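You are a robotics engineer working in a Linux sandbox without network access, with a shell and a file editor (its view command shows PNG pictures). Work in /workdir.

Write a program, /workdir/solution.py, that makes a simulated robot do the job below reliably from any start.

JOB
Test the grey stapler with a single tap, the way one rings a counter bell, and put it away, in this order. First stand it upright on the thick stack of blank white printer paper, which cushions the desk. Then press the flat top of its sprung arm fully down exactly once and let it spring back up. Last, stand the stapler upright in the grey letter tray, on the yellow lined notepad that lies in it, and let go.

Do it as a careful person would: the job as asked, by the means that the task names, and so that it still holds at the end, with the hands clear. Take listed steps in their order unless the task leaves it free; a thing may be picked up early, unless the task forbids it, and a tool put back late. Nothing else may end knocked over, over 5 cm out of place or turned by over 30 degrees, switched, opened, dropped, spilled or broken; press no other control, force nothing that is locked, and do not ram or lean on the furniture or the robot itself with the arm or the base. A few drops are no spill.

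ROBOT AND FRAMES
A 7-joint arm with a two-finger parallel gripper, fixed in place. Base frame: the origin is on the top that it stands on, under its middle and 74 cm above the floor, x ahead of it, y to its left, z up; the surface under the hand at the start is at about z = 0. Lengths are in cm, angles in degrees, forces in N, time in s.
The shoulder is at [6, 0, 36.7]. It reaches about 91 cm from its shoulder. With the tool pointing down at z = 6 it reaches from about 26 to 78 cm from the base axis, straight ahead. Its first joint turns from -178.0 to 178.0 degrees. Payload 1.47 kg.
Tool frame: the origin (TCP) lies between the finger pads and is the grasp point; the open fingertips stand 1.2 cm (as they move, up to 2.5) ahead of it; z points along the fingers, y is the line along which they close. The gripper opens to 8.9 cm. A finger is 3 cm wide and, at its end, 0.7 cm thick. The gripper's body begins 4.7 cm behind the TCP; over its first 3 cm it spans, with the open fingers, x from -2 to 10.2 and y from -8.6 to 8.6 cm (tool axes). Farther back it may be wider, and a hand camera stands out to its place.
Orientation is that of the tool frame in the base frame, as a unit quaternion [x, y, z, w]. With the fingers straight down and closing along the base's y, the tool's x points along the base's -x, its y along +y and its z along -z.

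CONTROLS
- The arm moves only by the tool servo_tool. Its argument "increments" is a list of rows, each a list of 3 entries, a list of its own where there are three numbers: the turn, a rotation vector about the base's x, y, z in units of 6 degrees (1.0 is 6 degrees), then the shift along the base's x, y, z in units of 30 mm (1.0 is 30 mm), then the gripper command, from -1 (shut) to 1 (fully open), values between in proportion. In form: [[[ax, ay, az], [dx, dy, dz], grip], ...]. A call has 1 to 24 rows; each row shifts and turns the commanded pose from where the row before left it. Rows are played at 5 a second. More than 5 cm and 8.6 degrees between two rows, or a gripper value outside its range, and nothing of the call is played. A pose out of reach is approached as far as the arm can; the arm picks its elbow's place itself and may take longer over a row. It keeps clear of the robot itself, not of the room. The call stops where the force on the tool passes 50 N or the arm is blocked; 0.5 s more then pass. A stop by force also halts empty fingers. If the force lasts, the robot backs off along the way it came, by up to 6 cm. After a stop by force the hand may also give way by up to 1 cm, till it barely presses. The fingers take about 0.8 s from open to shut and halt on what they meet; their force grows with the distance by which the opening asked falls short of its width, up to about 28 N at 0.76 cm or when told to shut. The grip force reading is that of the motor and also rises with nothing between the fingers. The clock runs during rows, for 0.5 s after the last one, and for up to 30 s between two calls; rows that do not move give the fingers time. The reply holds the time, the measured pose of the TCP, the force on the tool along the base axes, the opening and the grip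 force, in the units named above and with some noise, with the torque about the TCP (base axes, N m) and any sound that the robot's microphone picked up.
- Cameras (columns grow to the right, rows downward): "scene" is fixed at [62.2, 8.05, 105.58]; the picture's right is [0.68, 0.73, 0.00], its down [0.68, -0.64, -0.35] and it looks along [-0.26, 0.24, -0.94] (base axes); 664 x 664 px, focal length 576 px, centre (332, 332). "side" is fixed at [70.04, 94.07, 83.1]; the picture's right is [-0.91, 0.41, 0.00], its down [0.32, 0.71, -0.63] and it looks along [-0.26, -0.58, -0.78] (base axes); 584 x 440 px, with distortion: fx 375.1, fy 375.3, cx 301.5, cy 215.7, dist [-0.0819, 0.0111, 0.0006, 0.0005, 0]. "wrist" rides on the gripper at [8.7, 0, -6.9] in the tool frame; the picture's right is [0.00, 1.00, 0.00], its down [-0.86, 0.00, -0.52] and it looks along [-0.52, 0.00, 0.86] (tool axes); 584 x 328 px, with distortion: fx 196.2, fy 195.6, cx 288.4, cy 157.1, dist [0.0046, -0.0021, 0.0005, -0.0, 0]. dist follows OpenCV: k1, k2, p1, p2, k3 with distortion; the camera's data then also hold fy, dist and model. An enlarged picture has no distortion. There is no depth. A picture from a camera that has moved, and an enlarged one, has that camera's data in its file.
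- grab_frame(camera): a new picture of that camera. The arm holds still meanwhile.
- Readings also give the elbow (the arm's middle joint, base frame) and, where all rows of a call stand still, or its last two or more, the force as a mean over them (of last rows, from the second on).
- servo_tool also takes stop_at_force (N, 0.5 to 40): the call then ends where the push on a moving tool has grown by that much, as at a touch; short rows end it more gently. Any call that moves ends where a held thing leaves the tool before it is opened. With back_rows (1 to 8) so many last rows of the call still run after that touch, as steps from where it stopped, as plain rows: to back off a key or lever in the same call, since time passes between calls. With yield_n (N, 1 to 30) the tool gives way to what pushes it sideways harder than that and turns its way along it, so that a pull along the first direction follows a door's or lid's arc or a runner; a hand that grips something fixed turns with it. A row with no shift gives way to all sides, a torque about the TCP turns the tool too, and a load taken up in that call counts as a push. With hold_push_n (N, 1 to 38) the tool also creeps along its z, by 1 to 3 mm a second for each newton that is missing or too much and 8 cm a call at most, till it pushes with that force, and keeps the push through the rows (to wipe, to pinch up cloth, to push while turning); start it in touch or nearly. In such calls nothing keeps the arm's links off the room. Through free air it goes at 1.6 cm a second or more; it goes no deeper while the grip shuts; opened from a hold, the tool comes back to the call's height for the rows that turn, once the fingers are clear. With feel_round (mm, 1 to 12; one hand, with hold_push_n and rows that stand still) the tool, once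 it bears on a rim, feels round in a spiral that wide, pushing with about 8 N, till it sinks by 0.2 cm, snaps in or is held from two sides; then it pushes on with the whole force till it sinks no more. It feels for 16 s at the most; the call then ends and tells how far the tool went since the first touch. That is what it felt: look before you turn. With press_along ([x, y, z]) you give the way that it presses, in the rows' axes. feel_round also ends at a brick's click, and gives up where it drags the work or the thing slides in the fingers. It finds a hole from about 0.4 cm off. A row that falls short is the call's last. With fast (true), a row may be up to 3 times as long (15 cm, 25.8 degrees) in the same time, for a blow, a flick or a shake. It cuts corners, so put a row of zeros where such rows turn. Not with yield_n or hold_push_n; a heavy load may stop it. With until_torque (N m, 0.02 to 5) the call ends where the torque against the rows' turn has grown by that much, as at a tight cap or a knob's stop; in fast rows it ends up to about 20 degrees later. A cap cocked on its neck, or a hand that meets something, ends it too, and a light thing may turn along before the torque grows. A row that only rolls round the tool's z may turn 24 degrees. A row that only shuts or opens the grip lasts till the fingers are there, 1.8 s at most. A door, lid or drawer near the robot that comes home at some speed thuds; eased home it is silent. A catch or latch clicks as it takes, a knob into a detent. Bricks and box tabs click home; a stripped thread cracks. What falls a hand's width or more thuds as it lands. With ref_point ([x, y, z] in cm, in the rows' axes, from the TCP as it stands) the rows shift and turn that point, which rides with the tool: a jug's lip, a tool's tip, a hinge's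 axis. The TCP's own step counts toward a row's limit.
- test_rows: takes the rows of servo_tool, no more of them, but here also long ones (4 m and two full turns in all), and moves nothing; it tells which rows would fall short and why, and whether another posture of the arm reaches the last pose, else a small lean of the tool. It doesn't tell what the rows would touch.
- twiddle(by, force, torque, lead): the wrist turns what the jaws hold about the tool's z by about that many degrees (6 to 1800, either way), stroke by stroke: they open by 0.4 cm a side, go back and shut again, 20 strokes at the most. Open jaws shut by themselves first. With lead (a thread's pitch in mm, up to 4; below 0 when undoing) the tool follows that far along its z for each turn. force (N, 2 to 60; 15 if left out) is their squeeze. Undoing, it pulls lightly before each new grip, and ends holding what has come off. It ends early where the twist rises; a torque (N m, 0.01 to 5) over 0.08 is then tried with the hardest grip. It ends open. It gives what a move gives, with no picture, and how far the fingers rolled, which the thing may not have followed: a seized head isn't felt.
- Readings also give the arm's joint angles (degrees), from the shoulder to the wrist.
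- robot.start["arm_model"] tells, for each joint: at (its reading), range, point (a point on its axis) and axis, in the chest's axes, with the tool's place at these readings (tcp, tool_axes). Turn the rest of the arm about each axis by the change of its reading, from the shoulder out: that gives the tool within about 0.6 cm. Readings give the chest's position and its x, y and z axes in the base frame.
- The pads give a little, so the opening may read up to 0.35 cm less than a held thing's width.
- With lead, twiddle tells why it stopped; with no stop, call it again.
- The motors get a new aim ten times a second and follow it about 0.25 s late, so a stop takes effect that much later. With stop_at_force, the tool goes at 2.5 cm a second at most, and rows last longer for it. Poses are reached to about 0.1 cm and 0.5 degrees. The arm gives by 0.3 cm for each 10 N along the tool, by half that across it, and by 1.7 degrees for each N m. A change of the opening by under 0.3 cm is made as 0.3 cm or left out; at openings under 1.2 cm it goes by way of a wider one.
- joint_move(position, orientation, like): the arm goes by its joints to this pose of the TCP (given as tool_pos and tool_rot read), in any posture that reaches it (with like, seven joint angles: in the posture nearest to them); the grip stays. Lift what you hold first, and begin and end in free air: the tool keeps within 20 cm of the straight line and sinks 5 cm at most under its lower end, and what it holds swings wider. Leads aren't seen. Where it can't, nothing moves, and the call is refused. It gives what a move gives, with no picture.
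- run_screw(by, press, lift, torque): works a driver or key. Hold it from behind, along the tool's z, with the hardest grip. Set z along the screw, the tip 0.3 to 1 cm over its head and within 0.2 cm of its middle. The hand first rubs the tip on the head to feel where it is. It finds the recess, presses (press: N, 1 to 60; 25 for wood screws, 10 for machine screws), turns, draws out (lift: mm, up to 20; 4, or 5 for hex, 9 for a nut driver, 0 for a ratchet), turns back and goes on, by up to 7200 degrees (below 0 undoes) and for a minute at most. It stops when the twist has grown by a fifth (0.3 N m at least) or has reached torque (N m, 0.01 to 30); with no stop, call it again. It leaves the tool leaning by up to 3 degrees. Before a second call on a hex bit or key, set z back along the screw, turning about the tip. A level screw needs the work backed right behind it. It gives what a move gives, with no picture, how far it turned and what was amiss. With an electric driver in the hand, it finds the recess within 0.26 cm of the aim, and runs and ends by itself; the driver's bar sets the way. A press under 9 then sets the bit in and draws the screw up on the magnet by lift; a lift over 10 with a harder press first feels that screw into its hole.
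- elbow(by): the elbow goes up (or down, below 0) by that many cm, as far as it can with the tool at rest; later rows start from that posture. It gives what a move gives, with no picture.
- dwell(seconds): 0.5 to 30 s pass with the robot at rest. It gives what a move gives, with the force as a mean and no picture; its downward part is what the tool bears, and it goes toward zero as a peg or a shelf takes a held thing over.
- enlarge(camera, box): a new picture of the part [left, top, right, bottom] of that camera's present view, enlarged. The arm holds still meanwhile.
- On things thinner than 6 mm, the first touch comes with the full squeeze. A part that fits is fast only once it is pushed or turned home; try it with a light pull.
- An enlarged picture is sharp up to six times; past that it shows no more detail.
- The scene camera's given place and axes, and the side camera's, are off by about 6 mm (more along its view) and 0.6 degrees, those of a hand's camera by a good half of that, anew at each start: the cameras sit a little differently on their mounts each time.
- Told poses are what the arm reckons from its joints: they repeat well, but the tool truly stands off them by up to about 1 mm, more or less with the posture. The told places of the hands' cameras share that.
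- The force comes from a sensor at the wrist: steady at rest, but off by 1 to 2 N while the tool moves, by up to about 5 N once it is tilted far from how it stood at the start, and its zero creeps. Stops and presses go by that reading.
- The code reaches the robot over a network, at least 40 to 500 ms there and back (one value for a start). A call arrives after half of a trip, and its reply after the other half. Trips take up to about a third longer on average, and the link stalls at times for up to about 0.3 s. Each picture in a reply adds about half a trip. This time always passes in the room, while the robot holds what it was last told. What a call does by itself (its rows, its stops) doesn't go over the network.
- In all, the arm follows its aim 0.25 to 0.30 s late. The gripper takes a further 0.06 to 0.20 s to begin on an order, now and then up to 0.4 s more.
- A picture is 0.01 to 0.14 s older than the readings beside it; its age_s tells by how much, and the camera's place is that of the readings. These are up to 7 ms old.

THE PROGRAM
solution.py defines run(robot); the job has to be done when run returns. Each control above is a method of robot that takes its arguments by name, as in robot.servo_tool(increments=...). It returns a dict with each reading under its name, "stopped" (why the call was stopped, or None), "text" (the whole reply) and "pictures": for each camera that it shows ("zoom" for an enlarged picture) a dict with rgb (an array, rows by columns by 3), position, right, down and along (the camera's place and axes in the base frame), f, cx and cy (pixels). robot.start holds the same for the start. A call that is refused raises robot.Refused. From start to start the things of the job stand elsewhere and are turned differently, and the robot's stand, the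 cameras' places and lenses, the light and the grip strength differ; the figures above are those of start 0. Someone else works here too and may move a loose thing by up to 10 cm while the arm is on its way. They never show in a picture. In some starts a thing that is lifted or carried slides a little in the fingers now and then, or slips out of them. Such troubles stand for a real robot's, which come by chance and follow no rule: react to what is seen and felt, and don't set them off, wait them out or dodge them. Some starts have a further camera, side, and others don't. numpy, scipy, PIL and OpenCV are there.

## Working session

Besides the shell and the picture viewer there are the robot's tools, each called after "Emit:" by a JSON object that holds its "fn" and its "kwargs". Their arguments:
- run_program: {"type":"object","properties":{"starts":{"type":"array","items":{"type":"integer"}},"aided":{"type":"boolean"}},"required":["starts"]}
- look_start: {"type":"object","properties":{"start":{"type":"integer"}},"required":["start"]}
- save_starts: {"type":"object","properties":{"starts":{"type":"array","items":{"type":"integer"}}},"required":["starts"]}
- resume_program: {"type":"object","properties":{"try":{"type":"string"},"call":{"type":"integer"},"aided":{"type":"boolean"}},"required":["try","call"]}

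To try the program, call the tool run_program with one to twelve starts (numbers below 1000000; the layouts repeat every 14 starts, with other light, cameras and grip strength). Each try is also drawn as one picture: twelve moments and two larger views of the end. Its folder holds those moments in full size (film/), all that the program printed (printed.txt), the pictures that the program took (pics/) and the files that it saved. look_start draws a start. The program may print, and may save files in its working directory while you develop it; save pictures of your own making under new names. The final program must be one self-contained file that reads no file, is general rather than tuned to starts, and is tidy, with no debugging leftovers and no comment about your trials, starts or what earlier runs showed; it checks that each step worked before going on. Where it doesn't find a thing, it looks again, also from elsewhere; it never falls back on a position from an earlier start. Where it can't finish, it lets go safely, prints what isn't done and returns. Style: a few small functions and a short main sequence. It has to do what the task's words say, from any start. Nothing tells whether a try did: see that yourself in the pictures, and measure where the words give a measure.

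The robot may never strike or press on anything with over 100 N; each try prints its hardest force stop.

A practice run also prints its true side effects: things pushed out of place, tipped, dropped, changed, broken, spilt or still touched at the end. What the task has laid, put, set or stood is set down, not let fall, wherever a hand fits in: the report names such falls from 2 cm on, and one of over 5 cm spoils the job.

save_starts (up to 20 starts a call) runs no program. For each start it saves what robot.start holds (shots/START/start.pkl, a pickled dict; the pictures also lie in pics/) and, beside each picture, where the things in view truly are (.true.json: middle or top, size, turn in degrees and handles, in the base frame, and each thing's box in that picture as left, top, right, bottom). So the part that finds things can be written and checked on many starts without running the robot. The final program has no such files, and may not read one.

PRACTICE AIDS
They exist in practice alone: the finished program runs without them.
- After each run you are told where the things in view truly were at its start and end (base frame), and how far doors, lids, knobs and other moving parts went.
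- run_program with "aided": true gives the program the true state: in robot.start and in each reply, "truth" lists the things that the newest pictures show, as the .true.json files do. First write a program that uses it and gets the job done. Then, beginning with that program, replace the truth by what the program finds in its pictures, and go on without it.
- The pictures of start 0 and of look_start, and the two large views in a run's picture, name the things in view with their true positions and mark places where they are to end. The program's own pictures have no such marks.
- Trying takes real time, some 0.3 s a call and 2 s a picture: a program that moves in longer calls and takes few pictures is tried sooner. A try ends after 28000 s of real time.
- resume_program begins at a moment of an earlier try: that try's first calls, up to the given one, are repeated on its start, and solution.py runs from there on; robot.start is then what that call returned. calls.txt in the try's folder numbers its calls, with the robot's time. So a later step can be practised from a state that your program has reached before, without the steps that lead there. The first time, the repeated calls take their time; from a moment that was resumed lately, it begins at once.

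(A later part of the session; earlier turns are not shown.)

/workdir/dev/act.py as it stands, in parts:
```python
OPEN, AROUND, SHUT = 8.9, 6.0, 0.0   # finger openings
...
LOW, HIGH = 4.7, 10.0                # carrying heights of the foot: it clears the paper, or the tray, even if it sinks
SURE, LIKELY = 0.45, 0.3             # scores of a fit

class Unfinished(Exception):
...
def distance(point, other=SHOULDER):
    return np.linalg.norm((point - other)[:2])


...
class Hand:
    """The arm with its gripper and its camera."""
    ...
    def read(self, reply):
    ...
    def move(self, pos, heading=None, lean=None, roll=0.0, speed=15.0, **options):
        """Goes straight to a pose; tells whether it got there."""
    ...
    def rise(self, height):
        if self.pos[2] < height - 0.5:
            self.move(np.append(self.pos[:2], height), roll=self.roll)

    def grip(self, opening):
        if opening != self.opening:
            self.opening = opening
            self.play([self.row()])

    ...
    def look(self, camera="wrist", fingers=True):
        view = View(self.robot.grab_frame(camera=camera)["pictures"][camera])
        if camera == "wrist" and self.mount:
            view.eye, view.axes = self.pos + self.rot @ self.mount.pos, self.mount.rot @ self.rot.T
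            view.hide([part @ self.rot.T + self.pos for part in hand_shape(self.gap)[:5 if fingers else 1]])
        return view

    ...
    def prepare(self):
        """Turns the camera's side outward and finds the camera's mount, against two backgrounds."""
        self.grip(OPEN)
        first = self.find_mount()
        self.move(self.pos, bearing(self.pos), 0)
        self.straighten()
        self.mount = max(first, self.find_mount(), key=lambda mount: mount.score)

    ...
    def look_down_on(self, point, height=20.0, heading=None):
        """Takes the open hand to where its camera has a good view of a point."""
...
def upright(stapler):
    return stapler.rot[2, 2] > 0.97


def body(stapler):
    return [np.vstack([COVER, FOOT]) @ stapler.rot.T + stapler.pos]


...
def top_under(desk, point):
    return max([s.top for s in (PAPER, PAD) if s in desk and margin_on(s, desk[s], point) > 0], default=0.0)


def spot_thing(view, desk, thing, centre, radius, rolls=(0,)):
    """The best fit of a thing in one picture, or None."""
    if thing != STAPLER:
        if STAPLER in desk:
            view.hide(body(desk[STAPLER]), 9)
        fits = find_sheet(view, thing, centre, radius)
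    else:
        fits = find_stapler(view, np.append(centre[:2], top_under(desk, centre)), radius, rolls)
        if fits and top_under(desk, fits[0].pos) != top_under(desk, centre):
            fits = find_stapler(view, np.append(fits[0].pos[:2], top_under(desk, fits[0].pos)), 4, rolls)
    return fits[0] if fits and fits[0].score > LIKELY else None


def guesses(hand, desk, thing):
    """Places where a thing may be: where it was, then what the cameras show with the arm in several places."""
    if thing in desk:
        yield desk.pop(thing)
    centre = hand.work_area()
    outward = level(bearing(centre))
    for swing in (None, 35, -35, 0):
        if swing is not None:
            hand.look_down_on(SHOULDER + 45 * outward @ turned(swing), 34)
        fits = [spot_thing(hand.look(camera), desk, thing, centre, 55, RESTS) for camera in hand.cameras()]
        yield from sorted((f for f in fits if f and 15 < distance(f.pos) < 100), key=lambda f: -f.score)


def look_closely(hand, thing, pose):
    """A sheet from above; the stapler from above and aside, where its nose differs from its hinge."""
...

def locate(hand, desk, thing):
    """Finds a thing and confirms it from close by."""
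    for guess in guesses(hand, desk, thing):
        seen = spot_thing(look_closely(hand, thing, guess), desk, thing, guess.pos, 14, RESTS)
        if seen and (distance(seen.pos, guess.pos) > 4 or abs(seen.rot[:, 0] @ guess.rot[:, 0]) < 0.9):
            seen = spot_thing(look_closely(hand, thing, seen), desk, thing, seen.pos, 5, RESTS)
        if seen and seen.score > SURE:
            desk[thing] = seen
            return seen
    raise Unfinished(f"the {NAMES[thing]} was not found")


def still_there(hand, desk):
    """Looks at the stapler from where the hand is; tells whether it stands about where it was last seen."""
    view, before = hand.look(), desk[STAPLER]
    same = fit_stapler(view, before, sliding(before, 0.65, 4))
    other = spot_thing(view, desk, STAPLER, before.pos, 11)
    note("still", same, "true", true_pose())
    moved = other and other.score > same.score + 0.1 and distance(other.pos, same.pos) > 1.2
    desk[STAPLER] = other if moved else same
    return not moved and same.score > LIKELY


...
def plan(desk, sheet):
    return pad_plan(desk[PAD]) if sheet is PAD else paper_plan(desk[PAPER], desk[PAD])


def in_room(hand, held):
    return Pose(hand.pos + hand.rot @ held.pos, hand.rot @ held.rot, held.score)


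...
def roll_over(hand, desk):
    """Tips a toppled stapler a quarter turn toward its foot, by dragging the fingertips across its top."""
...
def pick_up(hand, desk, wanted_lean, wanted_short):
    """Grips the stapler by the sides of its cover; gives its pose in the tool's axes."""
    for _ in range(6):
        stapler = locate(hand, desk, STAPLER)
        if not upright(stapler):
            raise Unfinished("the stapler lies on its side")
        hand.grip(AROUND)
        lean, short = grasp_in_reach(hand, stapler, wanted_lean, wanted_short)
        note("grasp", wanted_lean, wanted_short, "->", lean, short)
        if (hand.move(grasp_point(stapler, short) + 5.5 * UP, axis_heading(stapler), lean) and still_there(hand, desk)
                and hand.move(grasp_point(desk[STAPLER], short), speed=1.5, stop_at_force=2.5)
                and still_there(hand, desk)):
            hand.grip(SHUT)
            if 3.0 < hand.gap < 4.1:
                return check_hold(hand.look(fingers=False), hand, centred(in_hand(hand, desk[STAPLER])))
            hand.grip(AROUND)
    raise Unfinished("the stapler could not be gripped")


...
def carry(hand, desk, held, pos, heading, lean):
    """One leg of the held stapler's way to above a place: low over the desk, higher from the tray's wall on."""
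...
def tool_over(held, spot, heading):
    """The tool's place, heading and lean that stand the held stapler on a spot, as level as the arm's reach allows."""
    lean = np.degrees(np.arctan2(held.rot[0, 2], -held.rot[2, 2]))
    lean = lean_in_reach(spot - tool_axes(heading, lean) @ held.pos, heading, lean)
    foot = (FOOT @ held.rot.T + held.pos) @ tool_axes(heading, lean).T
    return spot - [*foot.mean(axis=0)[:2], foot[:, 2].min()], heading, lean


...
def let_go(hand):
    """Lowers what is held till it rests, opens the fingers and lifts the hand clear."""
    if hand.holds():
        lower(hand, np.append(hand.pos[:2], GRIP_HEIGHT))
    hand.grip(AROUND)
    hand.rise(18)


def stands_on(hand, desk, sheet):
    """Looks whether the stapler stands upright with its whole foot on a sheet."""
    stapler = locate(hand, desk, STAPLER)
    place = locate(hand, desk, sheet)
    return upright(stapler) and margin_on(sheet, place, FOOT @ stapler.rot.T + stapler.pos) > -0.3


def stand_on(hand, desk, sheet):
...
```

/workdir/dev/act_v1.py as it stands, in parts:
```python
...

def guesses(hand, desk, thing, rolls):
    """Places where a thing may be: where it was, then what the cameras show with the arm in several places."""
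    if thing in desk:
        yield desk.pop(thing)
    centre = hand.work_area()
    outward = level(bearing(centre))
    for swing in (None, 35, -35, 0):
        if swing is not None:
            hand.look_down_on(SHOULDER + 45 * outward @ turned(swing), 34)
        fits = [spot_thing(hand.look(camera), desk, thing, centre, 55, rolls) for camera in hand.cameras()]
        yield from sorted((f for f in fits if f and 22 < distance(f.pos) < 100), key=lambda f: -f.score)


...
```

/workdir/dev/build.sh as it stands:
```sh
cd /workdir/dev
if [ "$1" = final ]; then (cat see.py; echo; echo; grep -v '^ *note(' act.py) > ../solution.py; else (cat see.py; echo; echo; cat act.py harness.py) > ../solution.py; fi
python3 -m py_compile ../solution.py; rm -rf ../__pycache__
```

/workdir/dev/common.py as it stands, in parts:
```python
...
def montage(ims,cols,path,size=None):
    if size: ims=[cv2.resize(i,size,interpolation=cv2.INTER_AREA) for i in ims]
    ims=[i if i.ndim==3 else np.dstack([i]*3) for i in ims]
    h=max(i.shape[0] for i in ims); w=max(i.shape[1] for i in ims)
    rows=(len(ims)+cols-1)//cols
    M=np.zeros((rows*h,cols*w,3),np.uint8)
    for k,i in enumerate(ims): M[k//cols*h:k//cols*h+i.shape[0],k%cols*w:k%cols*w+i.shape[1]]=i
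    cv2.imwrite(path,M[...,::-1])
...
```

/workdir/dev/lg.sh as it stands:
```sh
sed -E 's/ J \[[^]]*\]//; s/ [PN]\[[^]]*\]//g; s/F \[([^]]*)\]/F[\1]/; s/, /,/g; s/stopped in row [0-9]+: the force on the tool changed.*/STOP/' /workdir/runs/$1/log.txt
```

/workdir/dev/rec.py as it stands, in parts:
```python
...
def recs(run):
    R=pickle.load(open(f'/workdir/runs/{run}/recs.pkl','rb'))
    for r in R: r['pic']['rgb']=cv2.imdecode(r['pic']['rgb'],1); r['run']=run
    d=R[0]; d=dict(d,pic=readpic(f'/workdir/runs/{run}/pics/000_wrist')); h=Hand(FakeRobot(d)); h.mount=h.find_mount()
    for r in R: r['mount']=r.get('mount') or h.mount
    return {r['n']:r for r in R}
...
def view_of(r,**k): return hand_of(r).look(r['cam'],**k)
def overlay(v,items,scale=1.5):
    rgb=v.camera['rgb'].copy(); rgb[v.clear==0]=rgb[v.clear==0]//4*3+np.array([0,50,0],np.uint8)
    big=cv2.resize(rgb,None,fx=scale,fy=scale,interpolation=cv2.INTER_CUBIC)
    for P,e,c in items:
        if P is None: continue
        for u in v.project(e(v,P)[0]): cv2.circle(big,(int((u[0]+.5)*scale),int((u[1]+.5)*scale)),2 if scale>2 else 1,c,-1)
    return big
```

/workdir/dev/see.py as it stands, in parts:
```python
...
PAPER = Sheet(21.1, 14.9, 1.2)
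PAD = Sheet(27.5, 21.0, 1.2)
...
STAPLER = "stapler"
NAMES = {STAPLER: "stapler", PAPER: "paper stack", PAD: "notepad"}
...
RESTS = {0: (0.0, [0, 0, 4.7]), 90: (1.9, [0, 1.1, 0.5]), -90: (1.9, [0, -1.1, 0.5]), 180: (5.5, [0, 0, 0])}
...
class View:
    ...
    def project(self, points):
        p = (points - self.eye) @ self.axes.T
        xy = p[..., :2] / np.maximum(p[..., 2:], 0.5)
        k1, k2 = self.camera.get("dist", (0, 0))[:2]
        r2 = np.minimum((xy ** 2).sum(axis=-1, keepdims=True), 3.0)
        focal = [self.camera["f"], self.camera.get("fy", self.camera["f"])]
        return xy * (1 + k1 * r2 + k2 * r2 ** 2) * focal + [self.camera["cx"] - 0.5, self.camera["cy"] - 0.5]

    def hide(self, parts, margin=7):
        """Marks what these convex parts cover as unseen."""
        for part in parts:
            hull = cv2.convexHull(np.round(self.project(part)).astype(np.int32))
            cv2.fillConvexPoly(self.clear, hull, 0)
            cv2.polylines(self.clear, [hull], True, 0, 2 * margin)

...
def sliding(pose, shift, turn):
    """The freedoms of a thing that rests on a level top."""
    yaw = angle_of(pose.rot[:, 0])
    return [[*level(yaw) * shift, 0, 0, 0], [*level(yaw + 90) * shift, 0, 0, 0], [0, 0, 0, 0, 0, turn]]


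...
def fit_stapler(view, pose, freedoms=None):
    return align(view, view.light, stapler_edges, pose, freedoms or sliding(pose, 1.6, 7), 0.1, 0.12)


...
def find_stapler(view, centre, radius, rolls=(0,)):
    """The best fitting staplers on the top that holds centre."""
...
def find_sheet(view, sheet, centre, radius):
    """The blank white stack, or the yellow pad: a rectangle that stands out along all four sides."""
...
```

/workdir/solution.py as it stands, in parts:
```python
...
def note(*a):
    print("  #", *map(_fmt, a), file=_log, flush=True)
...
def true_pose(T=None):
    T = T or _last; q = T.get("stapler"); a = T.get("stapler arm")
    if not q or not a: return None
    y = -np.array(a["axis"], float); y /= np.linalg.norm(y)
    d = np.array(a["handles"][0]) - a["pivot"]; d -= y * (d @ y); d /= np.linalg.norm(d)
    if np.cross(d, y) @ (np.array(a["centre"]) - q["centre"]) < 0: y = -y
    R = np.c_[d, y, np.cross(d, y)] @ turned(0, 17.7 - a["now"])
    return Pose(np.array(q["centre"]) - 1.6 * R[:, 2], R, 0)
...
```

```bash
cd /workdir/dev; cp act.py act_v3.py; cp see.py see_v3.py; python3 - <<'E'
s=open('act.py').read()
s=s.replace("""SURE, LIKELY = 0.45, 0.3             # scores of a fit""","""PLAIN, SURE, LIKELY = 0.6, 0.45, 0.3  # scores of a fit""")
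s=s.replace('''def guesses(hand, desk, thing):
''','''def guesses(hand, desk, thing, rolls):
''')
s=s.replace("centre, 55, RESTS) for camera","centre, 55, rolls) for camera")
a=s.index("def locate("); b=s.index("def still_there")
s=s[:a]+'''def second_look(hand, desk, aside, centre, rolls):
    """For a stapler that does not plainly stand upright: the fit that holds both from aside and from above."""
    views, fits = [aside, hand.look_down_on(centre)], []
    for view, other in (views, views[::-1]):
        for fit in staplers_near(view, desk, centre, 14, rolls)[:8]:
            fits.append(fit._replace(score=np.sqrt(fit.score * fit_stapler(other, fit, sliding(fit, 0.6, 3)).score)))
    note("second", *sorted(fits, key=lambda p: -p.score)[:4], "true", true_pose())
    return max(fits, key=lambda p: p.score, default=None)


def locate(hand, desk, thing):
    """Finds a thing and confirms it from close by. A stapler that has been handled may have toppled."""
    rolls = RESTS if thing in desk else (0,)
    for guess in guesses(hand, desk, thing, rolls):
        view = look_closely(hand, thing, guess)
        seen = spot_thing(view, desk, thing, guess.pos, 14, rolls)
        if seen and (distance(seen.pos, guess.pos) > 4 or abs(seen.rot[:, 0] @ guess.rot[:, 0]) < 0.9):
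            view = look_closely(hand, thing, seen)
            seen = spot_thing(view, desk, thing, seen.pos, 5, rolls)
        if thing == STAPLER and not (seen and upright(seen) and seen.score > PLAIN):
            seen = second_look(hand, desk, view, (seen or guess).pos, rolls)
        if seen and seen.score > SURE:
            desk[thing] = seen
            return seen
    raise Unfinished(f"the {NAMES[thing]} was not found")


'''+s[b:]
a=s.index("def spot_thing("); b=s.index("def guesses")
s=s[:a]+'''def staplers_near(view, desk, centre, radius, rolls):
    """Fits of the stapler, best first, at the height of the top that the best one rests on."""
    fits = find_stapler(view, np.append(centre[:2], top_under(desk, centre)), radius, rolls)
    if fits and top_under(desk, fits[0].pos) != top_under(desk, centre):
        fits = find_stapler(view, np.append(fits[0].pos[:2], top_under(desk, fits[0].pos)), 4, rolls)
    return fits


def spot_thing(view, desk, thing, centre, radius, rolls=(0,)):
    """The best fit of a thing in one picture, or None."""
    if thing == STAPLER:
        fits = staplers_near(view, desk, centre, radius, rolls)
    else:
        view.hide(body(desk[STAPLER]) if STAPLER in desk else [], 9)
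        fits = find_sheet(view, thing, centre, radius)
    return fits[0] if fits and fits[0].score > LIKELY else None


'''+s[b:]
s=s.replace('''        if not upright(stapler):
            raise Unfinished("the stapler lies on its side")
''','''        if not upright(stapler):
            roll_over(hand, desk)
            continue
''')
s=s.replace('''tool's axes."""
    for _ in range(6):
        stapler = locate''','''tool's axes."""
    for _ in range(8):
        stapler = locate''')
open('act.py','w').write(s)
E
cat > exp_top2.py <<'E'

# ---- test set-up: drops the stapler so that it topples, then goes on with the job ----
def _run(robot):
    hand, desk = Hand(robot), {}
    hand.prepare(); locate(hand, desk, PAD); locate(hand, desk, PAPER)
    k = int(round(desk[PAPER].pos[0] * 10))
    for sheet, roll in ((PAPER, (50, -50)[k % 2]), (PAD, (-50, 50)[k // 2 % 2])):
        held = pick_up(hand, desk, *plan(desk, sheet)[:2])
        if sheet is PAD or k // 4 % 2:
            for _ in range(5): carry(hand, desk, held, *tool_over(held, *plan(desk, sheet)[2:]))
        hand.move(np.append(hand.pos[:2], 7.5 if sheet is PAPER else 10.5), speed=8)
        desk[STAPLER] = in_room(hand, held)
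        hand.move(hand.pos, roll=roll, speed=8)
        hand.grip(AROUND); hand.rise(18); hand.look("scene")
        note("=== DROPPED", true_pose())
        try:
            stands_on(hand, desk, sheet)
            stand_on(hand, desk, sheet)
            note("=== OK", true_pose())
        except Unfinished as e:
            let_go(hand); note("=== FAILED", e, true_pose()); return
E
sh build.sh; cat exp_top2.py >> ../solution.py; python3 -c "import ast;ast.parse(open('/workdir/solution.py').read())"
```

```text
(no output)
```

Emit:
{"fn": "run_program", "kwargs": {"starts": [59,60,61,62], "aided": true}}

```text
start 59: the program ran to its end; ended at 149 s after 108 calls; force stops 0; side effects: none; picture: runs/026_start59/film.png
truly, at the start (base frame, cm): stapler middle [29.3, 32.0, 1.6], turned 62.0 degrees; printer paper stack middle [50.1, 37.8, 0.6], turned -130.0 degrees; stapler arm middle [29.4, 32.2, 4.1], turned to -0.0 degrees (shut 0.0, open 9.0); letter tray top [67.2, 53.0, 0.4], turned -135.0 degrees; control key middle [57.4, 14.8, 0.6], slid to -0.0 (shut 0.0, open 0.1); left shift key middle [58.3, 12.9, 0.7], slid to -0.0 (shut 0.0, open 0.1); letter z key middle [56.3, 10.5, 0.7], slid to -0.0 (shut 0.0, open 0.1); caps lock key middle [60.0, 12.0, 0.8], slid to -0.0 (shut 0.0, open 0.1); letter a key middle [58.4, 10.0, 0.8], slid to -0.0 (shut 0.0, open 0.1); booklet middle [47.8, 6.3, 0.7], its own corners [[38.5, -2.3, 0.3], [39.3, -2.5, 0.5], [44.0, 17.9, 0.1], [43.3, 18.1, 0.0]], 52% lying open; letter s key middle [57.1, 8.5, 0.8], slid to -0.0 (shut 0.0, open 0.1); letter d key middle [55.9, 7.1, 0.8], slid to -0.0 (shut 0.0, open 0.1); tab key middle [61.6, 11.0, 0.9], slid to -0.0 (shut 0.0, open 0.1); note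 sheet middle [47.4, 4.7, 0.9], its own corners [[38.6, -1.7, 0.3], [51.5, -5.4, 1.2], [56.3, 11.1, 1.2], [43.3, 14.8, 0.1]], 100% lying open; letter q key middle [60.1, 9.2, 0.9], slid to -0.0 (shut 0.0, open 0.1); letter w key middle [58.9, 7.7, 0.9], slid to -0.0 (shut 0.0, open 0.1)
truly, at the end (base frame, cm): stapler middle [65.4, 53.6, 2.8], turned 48.0 degrees; printer paper stack middle [50.1, 37.8, 0.6], turned -130.0 degrees; stapler arm middle [65.5, 53.7, 5.3], turned to -0.0 degrees (shut 0.0, open 9.0); letter tray top [67.2, 53.1, 0.4], turned -135.0 degrees; letter tray middle [67.2, 53.1, 3.3], turned -135.0 degrees; notepad middle [66.5, 53.8, 0.8], turned -132.0 degrees; control key middle [57.4, 14.8, 0.6], slid to -0.0 (shut 0.0, open 0.1); calculator middle [93.0, 54.8, 1.0], turned -127.0 degrees; left shift key middle [58.3, 12.9, 0.7], slid to -0.0 (shut 0.0, open 0.1); caps lock key middle [60.0, 12.0, 0.8], slid to -0.0 (shut 0.0, open 0.1); sticky notes middle [95.5, 41.0, 0.5], turned -140.0 degrees; tab key middle [61.6, 11.0, 0.9], slid to -0.0 (shut 0.0, open 0.1); letter z key middle [56.3, 10.5, 0.7], slid to -0.0 (shut 0.0, open 0.1); grave key middle [63.4, 10.1, 1.0], slid to -0.0 (shut 0.0, open 0.1); letter a key middle [58.4, 10.0, 0.8], slid to -0.0 (shut 0.0, open 0.1); letter q key middle [60.1, 9.2, 0.9], slid to -0.0 (shut 0.0, open 0.1)
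truly, parts that move: stapler arm turns from 0 (shut) to 9 (open) degrees: -0 at the start, -0 to 0.1 on the way, -0 at the end; control key slides from 0 (shut) to 1 (open) mm: -0 at the start, -0 to -0 on the way, -0 at the end; left shift key slides from 0 (shut) to 1 (open) mm: -0 at the start, -0 to -0 on the way, -0 at the end; letter z key slides from 0 (shut) to 1 (open) mm: -0 at the start, -0 to -0 on the way, -0 at the end; caps lock key slides from 0 (shut) to 1 (open) mm: -0 at the start, -0 to -0 on the way, -0 at the end; letter a key slides from 0 (shut) to 1 (open) mm: -0 at the start, -0 to -0 on the way, -0 at the end; letter s key slides from 0 (shut) to 1 (open) mm: -0 at the start, -0 to -0 on the way, -0 at the end; letter d key slides from 0 (shut) to 1 (open) mm: -0 at the start, -0 to -0 on the way, -0 at the end

start 60: the program ran to its end; ended at 153 s after 129 calls; force stops 0; side effects: stapler was let fall 4 cm into its place; picture: runs/026_start60/film.png
truly, at the start (base frame, cm): stapler middle [32.5, 20.3, 1.6], turned -97.0 degrees; printer paper stack middle [49.3, 40.0, 0.6], turned -133.0 degrees; stapler arm middle [32.4, 20.2, 4.1], turned to -0.0 degrees (shut 0.0, open 9.0); letter tray top [67.2, 53.0, 0.4], turned -135.0 degrees
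truly, at the end (base frame, cm): stapler middle [65.5, 54.0, 2.8], turned -131.0 degrees; printer paper stack middle [49.3, 40.0, 0.6], turned -133.0 degrees; stapler arm middle [65.4, 53.9, 5.3], turned to -0.0 degrees (shut 0.0, open 9.0); letter tray top [67.2, 53.1, 0.4], turned -135.0 degrees; letter tray middle [67.2, 53.1, 3.3], turned -135.0 degrees; notepad middle [66.5, 53.8, 0.8], turned -132.0 degrees; control key middle [57.4, 14.8, 0.6], slid to -0.0 (shut 0.0, open 0.1); calculator middle [93.0, 54.8, 1.0], turned -127.0 degrees; function key middle [56.1, 13.2, 0.6], slid to -0.0 (shut 0.0, open 0.1); left shift key middle [58.3, 12.9, 0.7], slid to -0.0 (shut 0.0, open 0.1); sticky notes middle [95.5, 41.0, 0.5], turned -140.0 degrees; caps lock key middle [60.0, 12.0, 0.8], slid to -0.0 (shut 0.0, open 0.1); tab key middle [61.6, 11.0, 0.9], slid to -0.0 (shut 0.0, open 0.1); letter z key middle [56.3, 10.5, 0.7], slid to -0.0 (shut 0.0, open 0.1); grave key middle [63.4, 10.1, 1.0], slid to -0.0 (shut 0.0, open 0.1); letter a key middle [58.4, 10.0, 0.8], slid to -0.0 (shut 0.0, open 0.1)
truly, parts that move: stapler arm turns from 0 (shut) to 9 (open) degrees: -0 at the start, -0 to 0.3 on the way, -0 at the end; control key slides from 0 (shut) to 1 (open) mm: -0 at the start, -0 to -0 on the way, -0 at the end; function key slides from 0 (shut) to 1 (open) mm: -0 at the start, -0 to -0 on the way, -0 at the end; left shift key slides from 0 (shut) to 1 (open) mm: -0 at the start, -0 to -0 on the way, -0 at the end; caps lock key slides from 0 (shut) to 1 (open) mm: -0 at the start, -0 to -0 on the way, -0 at the end; tab key slides from 0 (shut) to 1 (open) mm: -0 at the start, -0 to -0 on the way, -0 at the end; letter z key slides from 0 (shut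) to 1 (open) mm: -0 at the start, -0 to -0 on the way, -0 at the end; grave key slides from 0 (shut) to 1 (open) mm: -0 at the start, -0 to -0 on the way, -0 at the end

start 61: the program ran to its end; ended at 198 s after 116 calls; force stops 0; side effects: none; picture: runs/026_start61/film.png
truly, at the start (base frame, cm): stapler middle [31.4, 27.2, 1.6], turned -66.0 degrees; printer paper stack middle [48.6, 34.0, 0.6], turned 131.0 degrees; stapler arm middle [31.4, 27.0, 4.1], turned to -0.0 degrees (shut 0.0, open 9.0); letter tray top [67.2, 53.0, 0.4], turned -135.0 degrees; notepad middle [66.5, 53.8, 0.8], turned -132.0 degrees; letter tray middle [67.2, 53.0, 3.3], turned -135.0 degrees; control key middle [57.4, 14.8, 0.6], slid to -0.0 (shut 0.0, open 0.1); function key middle [56.1, 13.2, 0.6], slid to -0.0 (shut 0.0, open 0.1)
truly, at the end (base frame, cm): stapler middle [65.2, 54.0, 2.8], turned -123.0 degrees; printer paper stack middle [48.6, 34.0, 0.6], turned 131.0 degrees; stapler arm middle [65.1, 53.9, 5.3], turned to -0.0 degrees (shut 0.0, open 9.0); letter tray top [67.1, 53.0, 0.4], turned -135.0 degrees; letter tray middle [67.1, 53.0, 3.3], turned -135.0 degrees; notepad middle [66.4, 53.7, 0.8], turned -132.0 degrees; control key middle [57.4, 14.8, 0.6], slid to -0.0 (shut 0.0, open 0.1); calculator middle [93.0, 54.8, 1.0], turned -127.0 degrees; function key middle [56.1, 13.2, 0.6], slid to -0.0 (shut 0.0, open 0.1); left shift key middle [58.3, 12.9, 0.7], slid to -0.0 (shut 0.0, open 0.1); sticky notes middle [95.5, 41.0, 0.5], turned -140.0 degrees; caps lock key middle [60.0, 12.0, 0.8], slid to -0.0 (shut 0.0, open 0.1); tab key middle [61.6, 11.0, 0.9], slid to -0.0 (shut 0.0, open 0.1); letter z key middle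 [56.3, 10.5, 0.7], slid to -0.0 (shut 0.0, open 0.1); grave key middle [63.4, 10.1, 1.0], slid to -0.0 (shut 0.0, open 0.1); letter a key middle [58.4, 10.0, 0.8], slid to -0.0 (shut 0.0, open 0.1)
truly, parts that move: stapler arm turns from 0 (shut) to 9 (open) degrees: -0 at the start, -0 to -0 on the way, -0 at the end; control key slides from 0 (shut) to 1 (open) mm: -0 at the start, -0 to -0 on the way, -0 at the end; function key slides from 0 (shut) to 1 (open) mm: -0 at the start, -0 to -0 on the way, -0 at the end; left shift key slides from 0 (shut) to 1 (open) mm: -0 at the start, -0 to -0 on the way, -0 at the end; caps lock key slides from 0 (shut) to 1 (open) mm: -0 at the start, -0 to -0 on the way, -0 at the end; tab key slides from 0 (shut) to 1 (open) mm: -0 at the start, -0 to -0 on the way, -0 at the end; letter z key slides from 0 (shut) to 1 (open) mm: -0 at the start, -0 to -0 on the way, -0 at the end; grave key slides from 0 (shut) to 1 (open) mm: -0 at the start, -0 to -0 on the way, -0 at the end

start 62: the program ran to its end; ended at 175 s after 128 calls; force stops 0; side effects: none; picture: runs/026_start62/film.png
truly, at the start (base frame, cm): stapler middle [25.2, 36.1, 1.6], turned -136.0 degrees; printer paper stack middle [38.9, 27.9, 0.6], turned -48.0 degrees; stapler arm middle [25.1, 36.0, 4.1], turned to -0.0 degrees (shut 0.0, open 9.0); letter tray top [63.6, 49.5, 0.4], turned -135.0 degrees
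truly, at the end (base frame, cm): stapler middle [62.2, 51.1, 2.8], turned -133.0 degrees; printer paper stack middle [38.9, 27.9, 0.6], turned -48.0 degrees; stapler arm middle [62.1, 51.0, 5.3], turned to -0.0 degrees (shut 0.0, open 9.0); letter tray top [63.6, 49.5, 0.4], turned -135.0 degrees; letter tray middle [63.6, 49.5, 3.3], turned -135.0 degrees; notepad middle [62.9, 50.2, 0.8], turned -132.0 degrees; calculator middle [89.4, 51.3, 1.0], turned -127.0 degrees; control key middle [53.9, 11.3, 0.6], slid to -0.0 (shut 0.0, open 0.1); sticky notes middle [91.9, 37.5, 0.5], turned -140.0 degrees; function key middle [52.5, 9.6, 0.6], slid to -0.0 (shut 0.0, open 0.1); left shift key middle [54.7, 9.3, 0.7], slid to -0.0 (shut 0.0, open 0.1); caps lock key middle [56.5, 8.5, 0.8], slid to -0.0 (shut 0.0, open 0.1); tab key middle [58.1, 7.4, 0.9], slid to -0.0 (shut 0.0, open 0.1); letter z key middle [52.8, 6.9, 0.7], slid to -0.0 (shut 0.0, open 0.1); grave key middle [59.9, 6.6, 1.0], slid to -0.0 (shut 0.0, open 0.1); letter a key middle [54.8, 6.5, 0.8], slid to -0.0 (shut 0.0, open 0.1)
truly, parts that move: stapler arm turns from 0 (shut) to 9 (open) degrees: -0 at the start, -0 to -0 on the way, -0 at the end; control key slides from 0 (shut) to 1 (open) mm: -0 at the start, -0 to -0 on the way, -0 at the end; function key slides from 0 (shut) to 1 (open) mm: -0 at the start, -0 to -0 on the way, -0 at the end; left shift key slides from 0 (shut) to 1 (open) mm: -0 at the start, -0 to -0 on the way, -0 at the end; caps lock key slides from 0 (shut) to 1 (open) mm: -0 at the start, -0 to -0 on the way, -0 at the end; tab key slides from 0 (shut) to 1 (open) mm: -0 at the start, -0 to -0 on the way, -0 at the end; letter z key slides from 0 (shut) to 1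 (open) mm: -0 at the start, -0 to -0 on the way, -0 at the end; top desk pedestal drawer slides from 0 (shut) to 455 (open) mm: 0 at the start, 0 to 0 on the way, 0 at the end
```

```bash
cd /workdir/dev; for s in 59 60 61 62; do echo "== $s"; sh lg.sh 026_start$s | awk '/=== DROPPED/{p=1} p' | grep -E '===|second|roll_over|spot stapler|let_go' | cut -c1-260; done
```

```text
== 59
  # === DROPPED <[49.6,36.4,1.2] [160,0,0] 0.00>
  # spot stapler <[49.5,36.4,1.2] [159,0,0] 0.82>
  # spot stapler <[49.6,36.4,1.2] [159,0,0] 0.82>
  # spot stapler <[49.6,36.5,1.2] [160,0,0] 0.73>
  # spot stapler <[49.6,36.4,1.2] [160,0,0] 0.61>
  # spot stapler <[50.1,37.7,1.2] [164,0,0] 0.82>
  # === OK <[50.2,37.7,1.2] [165,0,0] 0.00>
  # spot stapler <[50.1,37.7,1.2] [164,0,0] 0.82>
  # spot stapler <[50.3,37.8,1.2] [165,0,0] 0.65>
  # spot stapler <[50.2,37.7,1.2] [165,0,0] 0.54>
  # === DROPPED <[65.9,52.3,1.2] [-151,0,0] 0.00>
  # spot stapler <[65.8,52.3,1.2] [-153,0,0] 0.77>
  # spot stapler <[66.1,52.1,1.2] [-152,0,0] 0.78>
  # spot stapler <[66.1,52.2,1.2] [-152,0,0] 0.66>
  # spot stapler <[66.0,52.2,1.2] [-152,0,0] 0.59>
  # spot stapler <[65.4,53.6,1.2] [-133,0,0] 0.76>
  # === OK <[65.4,53.6,1.2] [-133,0,0] 0.00>
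== 60
  # === DROPPED <[33.6,20.5,0.0] [90,0,0] 0.00>
  # spot stapler <[33.5,20.3,0.0] [90,0,0] 0.79>
  # spot stapler <[33.5,20.3,0.0] [90,0,0] 0.77>
  # spot stapler <[33.5,20.6,0.0] [90,0,0] 0.67>
  # spot stapler <[33.6,20.5,0.0] [91,0,0] 0.54>
51 deliver>let_go>grip 55.0 [39.9,28.4,8.9] h47 l-0 r0 F[0.0,-0.2,0.2] g 6.0 S[37.2,24.9,1.6] y-113 t0 arm -0.0  
52 deliver>let_go>rise>move 56.4 [39.9,28.4,18.0] h47 l-0 r0 F[0.1,0.1,-0.4] g 6.0 S[37.2,24.9,1.6] y-113 t0 arm -0.0  
  # spot stapler <[37.0,24.8,0.0] [67,0,0] 0.66>
  # spot stapler <[37.0,24.7,0.0] [67,0,0] 0.79>
  # spot stapler <[37.0,24.7,0.0] [67,0,0] 0.80>
  # spot stapler <[37.1,25.0,0.0] [67,0,0] 0.66>
  # spot stapler <[37.1,24.8,0.0] [68,0,0] 0.56>
  # spot stapler <[49.1,40.2,1.2] [-18,0,0] 0.80>
  # === OK <[49.3,40.0,1.2] [-17,0,0] 0.00>
  # spot stapler <[49.1,40.2,1.2] [-17,0,0] 0.79>
  # spot stapler <[49.2,40.1,1.2] [-16,0,0] 0.69>
  # spot stapler <[49.1,40.1,1.2] [-16,0,0] 0.59>
  # === DROPPED <[64.5,55.0,1.2] [59,0,0] 0.00>
  # spot stapler <[64.4,55.3,1.2] [59,0,0] 0.73>
  # spot stapler <[64.4,55.2,1.2] [58,0,0] 0.74>
  # spot stapler <[64.5,55.0,1.2] [59,0,0] 0.59>
  # spot stapler <[64.4,54.9,1.2] [59,0,0] 0.55>
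  # spot stapler <[65.3,54.3,1.2] [50,0,0] 0.73>
  # === OK <[65.5,54.0,1.2] [49,0,0] 0.00>
== 61
  # === DROPPED <[48.1,35.5,1.2] [38,0,0] 0.00>
  # spot stapler <[47.9,35.6,1.2] [39,0,0] 0.74>
  # spot stapler <[47.9,35.5,1.2] [38,0,0] 0.79>
  # spot stapler <[48.0,35.5,1.2] [39,0,0] 0.70>
  # spot stapler <[48.0,35.4,1.2] [38,0,0] 0.68>
  # spot stapler <[48.8,34.4,1.2] [43,0,0] 0.73>
  # === OK <[48.9,34.2,1.2] [42,0,0] 0.00>
  # spot stapler <[48.9,34.3,1.2] [43,0,0] 0.72>
  # spot stapler <[48.8,34.2,1.2] [43,0,0] 0.67>
  # spot stapler <[48.8,34.1,1.2] [42,0,0] 0.57>
  # === DROPPED <[65.1,54.5,1.2] [57,0,0] 0.00>
  # spot stapler <[65.0,54.8,1.2] [58,0,0] 0.68>
  # spot stapler <[65.1,54.8,1.2] [57,0,0] 0.66>
  # spot stapler <[65.0,54.6,1.2] [58,0,0] 0.58>
  # spot stapler <[65.0,54.5,1.2] [58,0,0] 0.43>
  # spot stapler <[65.1,54.3,1.2] [57,0,0] 0.70>
  # === OK <[65.2,54.0,1.2] [57,0,0] 0.00>
== 62
  # === DROPPED <[40.3,26.9,1.2] [47,0,0] 0.00>
  # spot stapler <[40.2,26.9,1.2] [47,0,0] 0.82>
  # spot stapler <[40.3,26.9,1.2] [47,0,0] 0.81>
  # spot stapler <[40.4,26.9,1.2] [47,0,0] 0.71>
  # spot stapler <[40.3,26.9,1.2] [47,0,0] 0.61>
  # spot stapler <[38.9,27.9,1.2] [42,0,0] 0.82>
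  # === OK <[39.0,28.0,1.2] [42,0,0] 0.00>
  # spot stapler <[39.0,27.9,1.2] [42,0,0] 0.81>
  # spot stapler <[38.9,28.0,1.2] [43,0,0] 0.72>
  # spot stapler <[38.9,28.0,1.2] [42,0,0] 0.61>
  # === DROPPED <[64.2,49.5,3.1] [47,0,92] 0.00>
  # spot stapler <[65.1,48.5,3.1] [49,0,-90] 0.55>
87 stands_on>locate>second_look>look_down_on>move 110.0 [59.6,44.2,20.0] h40 l27 r0 F[-0.2,0.3,-0.4] g 6.04 S[65.4,48.4,3.1] y-133 t91 arm -0.0  
88 stands_on>locate>second_look>look_down_on>look wrist
  # second <[65.2,48.6,3.1] [48,0,-90] 0.50> <[65.2,48.6,3.1] [48,0,-90] 0.48> <[65.1,48.6,3.1] [-134,0,90] 0.46> <[63.8,51.4,1.2] [47,0,0] 0.43> true <[64.2,49.5,3.1] [47,0,92] 0.00>
  # spot stapler <[65.1,48.6,3.1] [-134,0,90] 0.58>
95 pick_up>locate>second_look>look_down_on>move 119.0 [59.3,44.3,20.0] h40 l27 r-0 F[0.4,-0.2,-0.1] g 6.04 S[65.4,48.4,3.1] y-133 t91 arm -0.0  
96 pick_up>locate>second_look>look_down_on>look wrist
  # second <[64.0,51.0,1.2] [47,0,0] 0.50> <[65.2,48.6,3.1] [-133,0,90] 0.50> <[63.5,48.4,3.1] [49,0,90] 0.50> <[65.7,48.0,3.1] [56,0,-90] 0.48> true <[64.2,49.5,3.1] [47,0,92] 0.00>
  # spot stapler <[63.1,50.1,1.2] [48,0,0] 0.41>
  # spot stapler <[65.1,48.5,3.1] [49,0,-90] 0.56>
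103 pick_up>locate>second_look>look_down_on>move 129.6 [59.6,44.0,19.9] h40 l26 r-1 F[0.1,-0.1,0.0] g 6.04 S[65.4,48.4,3.1] y-133 t91 arm -0.0  
104 pick_up>locate>second_look>look_down_on>look wrist
  # second <[64.0,49.8,3.1] [-133,0,-90] 0.50> <[65.1,48.5,3.1] [48,0,-90] 0.49> <[65.1,48.5,3.1] [-134,0,90] 0.49> <[65.1,48.4,3.1] [48,0,-90] 0.48> true <[64.2,49.5,3.1] [47,0,92] 0.00>
105 pick_up>roll_over>grip 132.9 [59.6,44.0,19.9] h40 l26 r-1 F[0.2,0.0,0.2] g 0.0 S[65.4,48.4,3.1] y-133 t91 arm -0.0  
106 pick_up>roll_over>move 134.6 [64.1,48.8,11.6] h47 l14 r1 F[0.3,-0.1,-0.2] g 0.0 S[65.4,48.4,3.1] y-133 t91 arm -0.0  
107 pick_up>roll_over>move 139.5 [64.2,48.7,7.8] h47 l14 r0 F[0.4,-0.2,0.7] g 0.0 S[65.4,48.4,3.1] y-133 t91 arm -0.0 STOP
108 pick_up>roll_over 145.0 [60.9,51.8,5.2] h47 l14 r-0 F[-0.6,0.0,0.0] g 0.0 S[63.1,50.5,3.1] y-133 t11 arm -0.0  
109 pick_up>roll_over>rise>move 146.8 [60.9,51.8,18.0] h47 l14 r0 F[0.2,-0.1,0.0] g 0.0 S[62.8,50.7,2.8] y-133 t0 arm -0.0  
  # spot stapler <[62.8,50.7,1.2] [46,0,0] 0.73>
  # spot stapler <[62.8,50.6,1.2] [47,0,0] 0.65>
  # spot stapler <[62.8,50.7,1.2] [48,0,0] 0.60>
  # spot stapler <[62.3,51.1,1.2] [47,0,0] 0.75>
  # === OK <[62.2,51.1,1.2] [47,0,0] 0.00>
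```

```bash
cd /workdir/dev; sh lg.sh 026_start60 | tail -52 | cut -c1-200
```

```text
95 carry>move 111.5 [64.7,53.0,14.2] h49 l27 r0 F[0.7,-1.2,-1.6] g 3.51 S[65.6,54.0,11.1] y-131 t1 arm -0.0  
96 carry>move 112.9 [64.5,53.0,8.8] h49 l27 r-0 F[0.4,-1.1,-2.1] g 3.51 S[65.4,54.0,5.7] y-131 t0 arm -0.0  
97 carry>move 113.6 [64.7,53.0,8.8] h49 l27 r-0 F[0.5,-1.4,-2.0] g 3.51 S[65.6,54.0,5.8] y-131 t1 arm -0.0  
98 carry>move 114.4 [64.6,53.1,8.8] h49 l27 r0 F[0.4,-1.4,-2.0] g 3.51 S[65.5,54.1,5.8] y-131 t1 arm -0.0  
99 move 115.5 [64.6,53.0,10.4] h49 l27 r0 F[0.6,-1.3,-1.9] g 3.51 S[65.4,54.0,7.4] y-131 t1 arm -0.0  
100 move 117.3 [64.5,52.9,10.5] h49 l27 r29 F[0.8,-1.0,-1.8] g 3.51 S[63.9,54.9,7.7] y-118 t26 arm -0.0  
101 grip 118.4 [64.5,52.9,10.5] h49 l27 r29 F[0.9,-1.1,0.3] g 5.97 S[64.5,55.0,2.8] y-121 t0 arm -0.0  
102 rise>move 119.7 [64.5,52.9,18.0] h49 l27 r29 F[0.9,-1.3,0.4] g 5.97 S[64.5,55.0,2.8] y-121 t0 arm -0.0  
103 look scene
  # === DROPPED <[64.5,55.0,1.2] [59,0,0] 0.00>
104 stands_on>locate>look_closely>look_down_on>move 122.4 [48.6,57.6,20.0] h49 l30 r-0 F[0.7,-1.4,0.4] g 5.97 S[64.5,55.0,2.8] y-121 t0 arm -0.0  
105 stands_on>locate>look_closely>look_down_on>look wrist
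  # spot stapler <[64.4,55.3,1.2] [59,0,0] 0.73>
106 stands_on>locate>look_closely>look_down_on>move 125.2 [59.5,48.8,20.0] h42 l30 r0 F[0.7,-1.4,0.3] g 5.97 S[64.5,55.0,2.8] y-121 t0 arm -0.0  
107 stands_on>locate>look_closely>look_down_on>look wrist
  # spot notepad <[65.9,54.4,1.2] [139,0,0] 0.74>
108 locate>look_closely>look_down_on>move 126.1 [59.7,48.8,20.0] h42 l30 r0 F[0.6,-1.4,0.2] g 5.97 S[64.5,55.0,2.8] y-121 t0 arm -0.0  
109 locate>look_closely>look_down_on>look wrist
  # spot notepad <[65.8,54.4,1.2] [139,0,0] 0.73>
110 pick_up>locate>look_closely>look_down_on>move 127.8 [47.7,56.4,20.1] h59 l28 r0 F[0.6,-1.9,0.0] g 5.97 S[64.5,55.0,2.8] y-121 t0 arm -0.0  
111 pick_up>locate>look_closely>look_down_on>look wrist
  # spot stapler <[64.4,55.2,1.2] [58,0,0] 0.74>
  # grasp 27.299999999999997 0.9749999999999999 -> 27.0 0.9749999999999999
113 pick_up>move 130.5 [63.8,54.5,10.7] h59 l27 r0 F[0.5,-1.1,0.1] g 5.97 S[64.5,55.0,2.8] y-121 t0 arm -0.0  
114 pick_up>still_there>look wrist
  # spot stapler <[64.5,55.0,1.2] [59,0,0] 0.59>
  # still <[64.4,55.0,1.2] [59,0,0] 0.59> true <[64.5,55.0,1.2] [59,0,0] 0.00>
115 pick_up>move 135.1 [64.0,54.2,5.3] h59 l27 r0 F[0.4,-1.3,0.6] g 5.97 S[64.5,55.0,2.8] y-121 t0 arm -0.0  
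116 pick_up>still_there>look wrist
  # spot stapler <[64.4,54.9,1.2] [59,0,0] 0.55>
  # still <[64.4,54.9,1.2] [59,0,0] 0.60> true <[64.5,55.0,1.2] [59,0,0] 0.00>
117 pick_up>grip 137.1 [64.0,54.2,5.4] h58 l27 r0 F[0.2,-1.3,0.7] g 3.51 S[64.5,55.0,2.8] y-121 t0 arm -0.0  
118 pick_up>look wrist
  # hold <[-1.1,0.0,4.1] [0,-26,180] 0.55> <[-0.5,0.0,4.3] [0,-17,180] 0.57> true <[-1.0,-0.0,4.1] [0,-27,180] 0.00>
119 deliver>carry>move 138.4 [64.0,54.1,9.0] h58 l27 r-1 F[0.5,-1.5,-1.7] g 3.51 S[64.5,55.0,6.4] y-122 t1 arm -0.0  
120 deliver>look wrist
  # hold <[-1.1,-0.0,4.2] [0,-26,180] 0.61> <[-1.2,-0.0,4.2] [0,-28,180] 0.61> true <[-1.0,-0.1,4.2] [0,-27,180] 0.00>
121 deliver>carry>move 139.6 [64.8,53.2,9.0] h49 l26 r0 F[0.3,-1.3,-2.1] g 3.51 S[65.4,53.9,6.4] y-131 t1 arm -0.0  
122 deliver>look wrist
  # hold <[-1.1,-0.0,4.2] [0,-26,180] 0.60> <[-1.3,-0.0,4.1] [0,-31,180] 0.59> true <[-1.0,-0.1,4.1] [0,-27,180] 0.00>
  # spot notepad <[65.5,54.7,1.2] [138,0,0] 0.65>
  # sheet <[65.8,54.4,1.2] [139,0,0] 0.64>
123 deliver>lower>move 144.9 [64.8,53.3,5.4] h49 l26 r0 F[0.3,-1.2,-0.2] g 3.51 S[65.4,54.0,2.9] y-131 t0 arm 0.3 STOP
124 deliver>grip 146.2 [64.8,53.2,5.3] h49 l26 r0 F[0.5,-1.3,0.2] g 6.03 S[65.5,54.0,2.8] y-131 t0 arm -0.0  
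125 stands_on>locate>look_closely>look_down_on>rise>move 148.6 [64.8,53.2,18.0] h49 l26 r0 F[0.5,-1.2,0.4] g 6.03 S[65.5,54.0,2.8] y-131 t0 arm -0.0  
126 stands_on>locate>look_closely>look_down_on>move 151.1 [48.7,57.4,20.0] h49 l30 r0 F[0.6,-1.5,0.2] g 6.03 S[65.5,54.0,2.8] y-131 t0 arm -0.0  
127 stands_on>locate>look_closely>look_down_on>look wrist
  # spot stapler <[65.3,54.3,1.2] [50,0,0] 0.73>
128 stands_on>locate>look_closely>look_down_on>move 153.1 [59.5,49.0,19.9] h42 l30 r0 F[0.2,-1.1,0.3] g 6.03 S[65.5,54.0,2.8] y-131 t0 arm -0.0  
129 stands_on>locate>look_closely>look_down_on>look wrist
  # spot notepad <[65.8,54.4,1.2] [139,0,0] 0.74>
  # === OK <[65.5,54.0,1.2] [49,0,0] 0.00>
```

```bash
cd /workdir/dev; cat > t14.py <<'E'
from rec import *
R=recs('026_start62'); print([ (n,r['who'][-30:]) for n,r in R.items() if n>80])
ims=[]
for n in (86,88,94,96):
    if n not in R: continue
    v=view_of(R[n]); T=true_pose(R[n]['truth'])
    im=overlay(v,[(T,stapler_edges,(255,0,0))],3)
    u=(v.project(T.pos+T.rot[:,2]*2.5)*3).astype(int); x0=max(u[0]-300,0); y0=max(u[1]-300,0)
    ims.append(im[y0:y0+600,x0:x0+600])
montage(ims,2,'m1.png')
E
python3 t14.py
```

```text
[(84, 'look'), (86, 'look_closely>look_down_on>look'), (88, '>second_look>look_down_on>look'), (90, 'look_closely>look_down_on>look'), (92, 'look_closely>look_down_on>look'), (94, 'look_closely>look_down_on>look'), (96, '>second_look>look_down_on>look'), (99, 'pick_up>still_there>look'), (102, 'look_closely>look_down_on>look'), (104, '>second_look>look_down_on>look'), (112, 'look_closely>look_down_on>look'), (115, 'pick_up>still_there>look'), (117, 'pick_up>still_there>look'), (119, 'pick_up>look'), (121, 'deliver>look'), (126, 'look_closely>look_down_on>look'), (128, 'look_closely>look_down_on>look')]
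```

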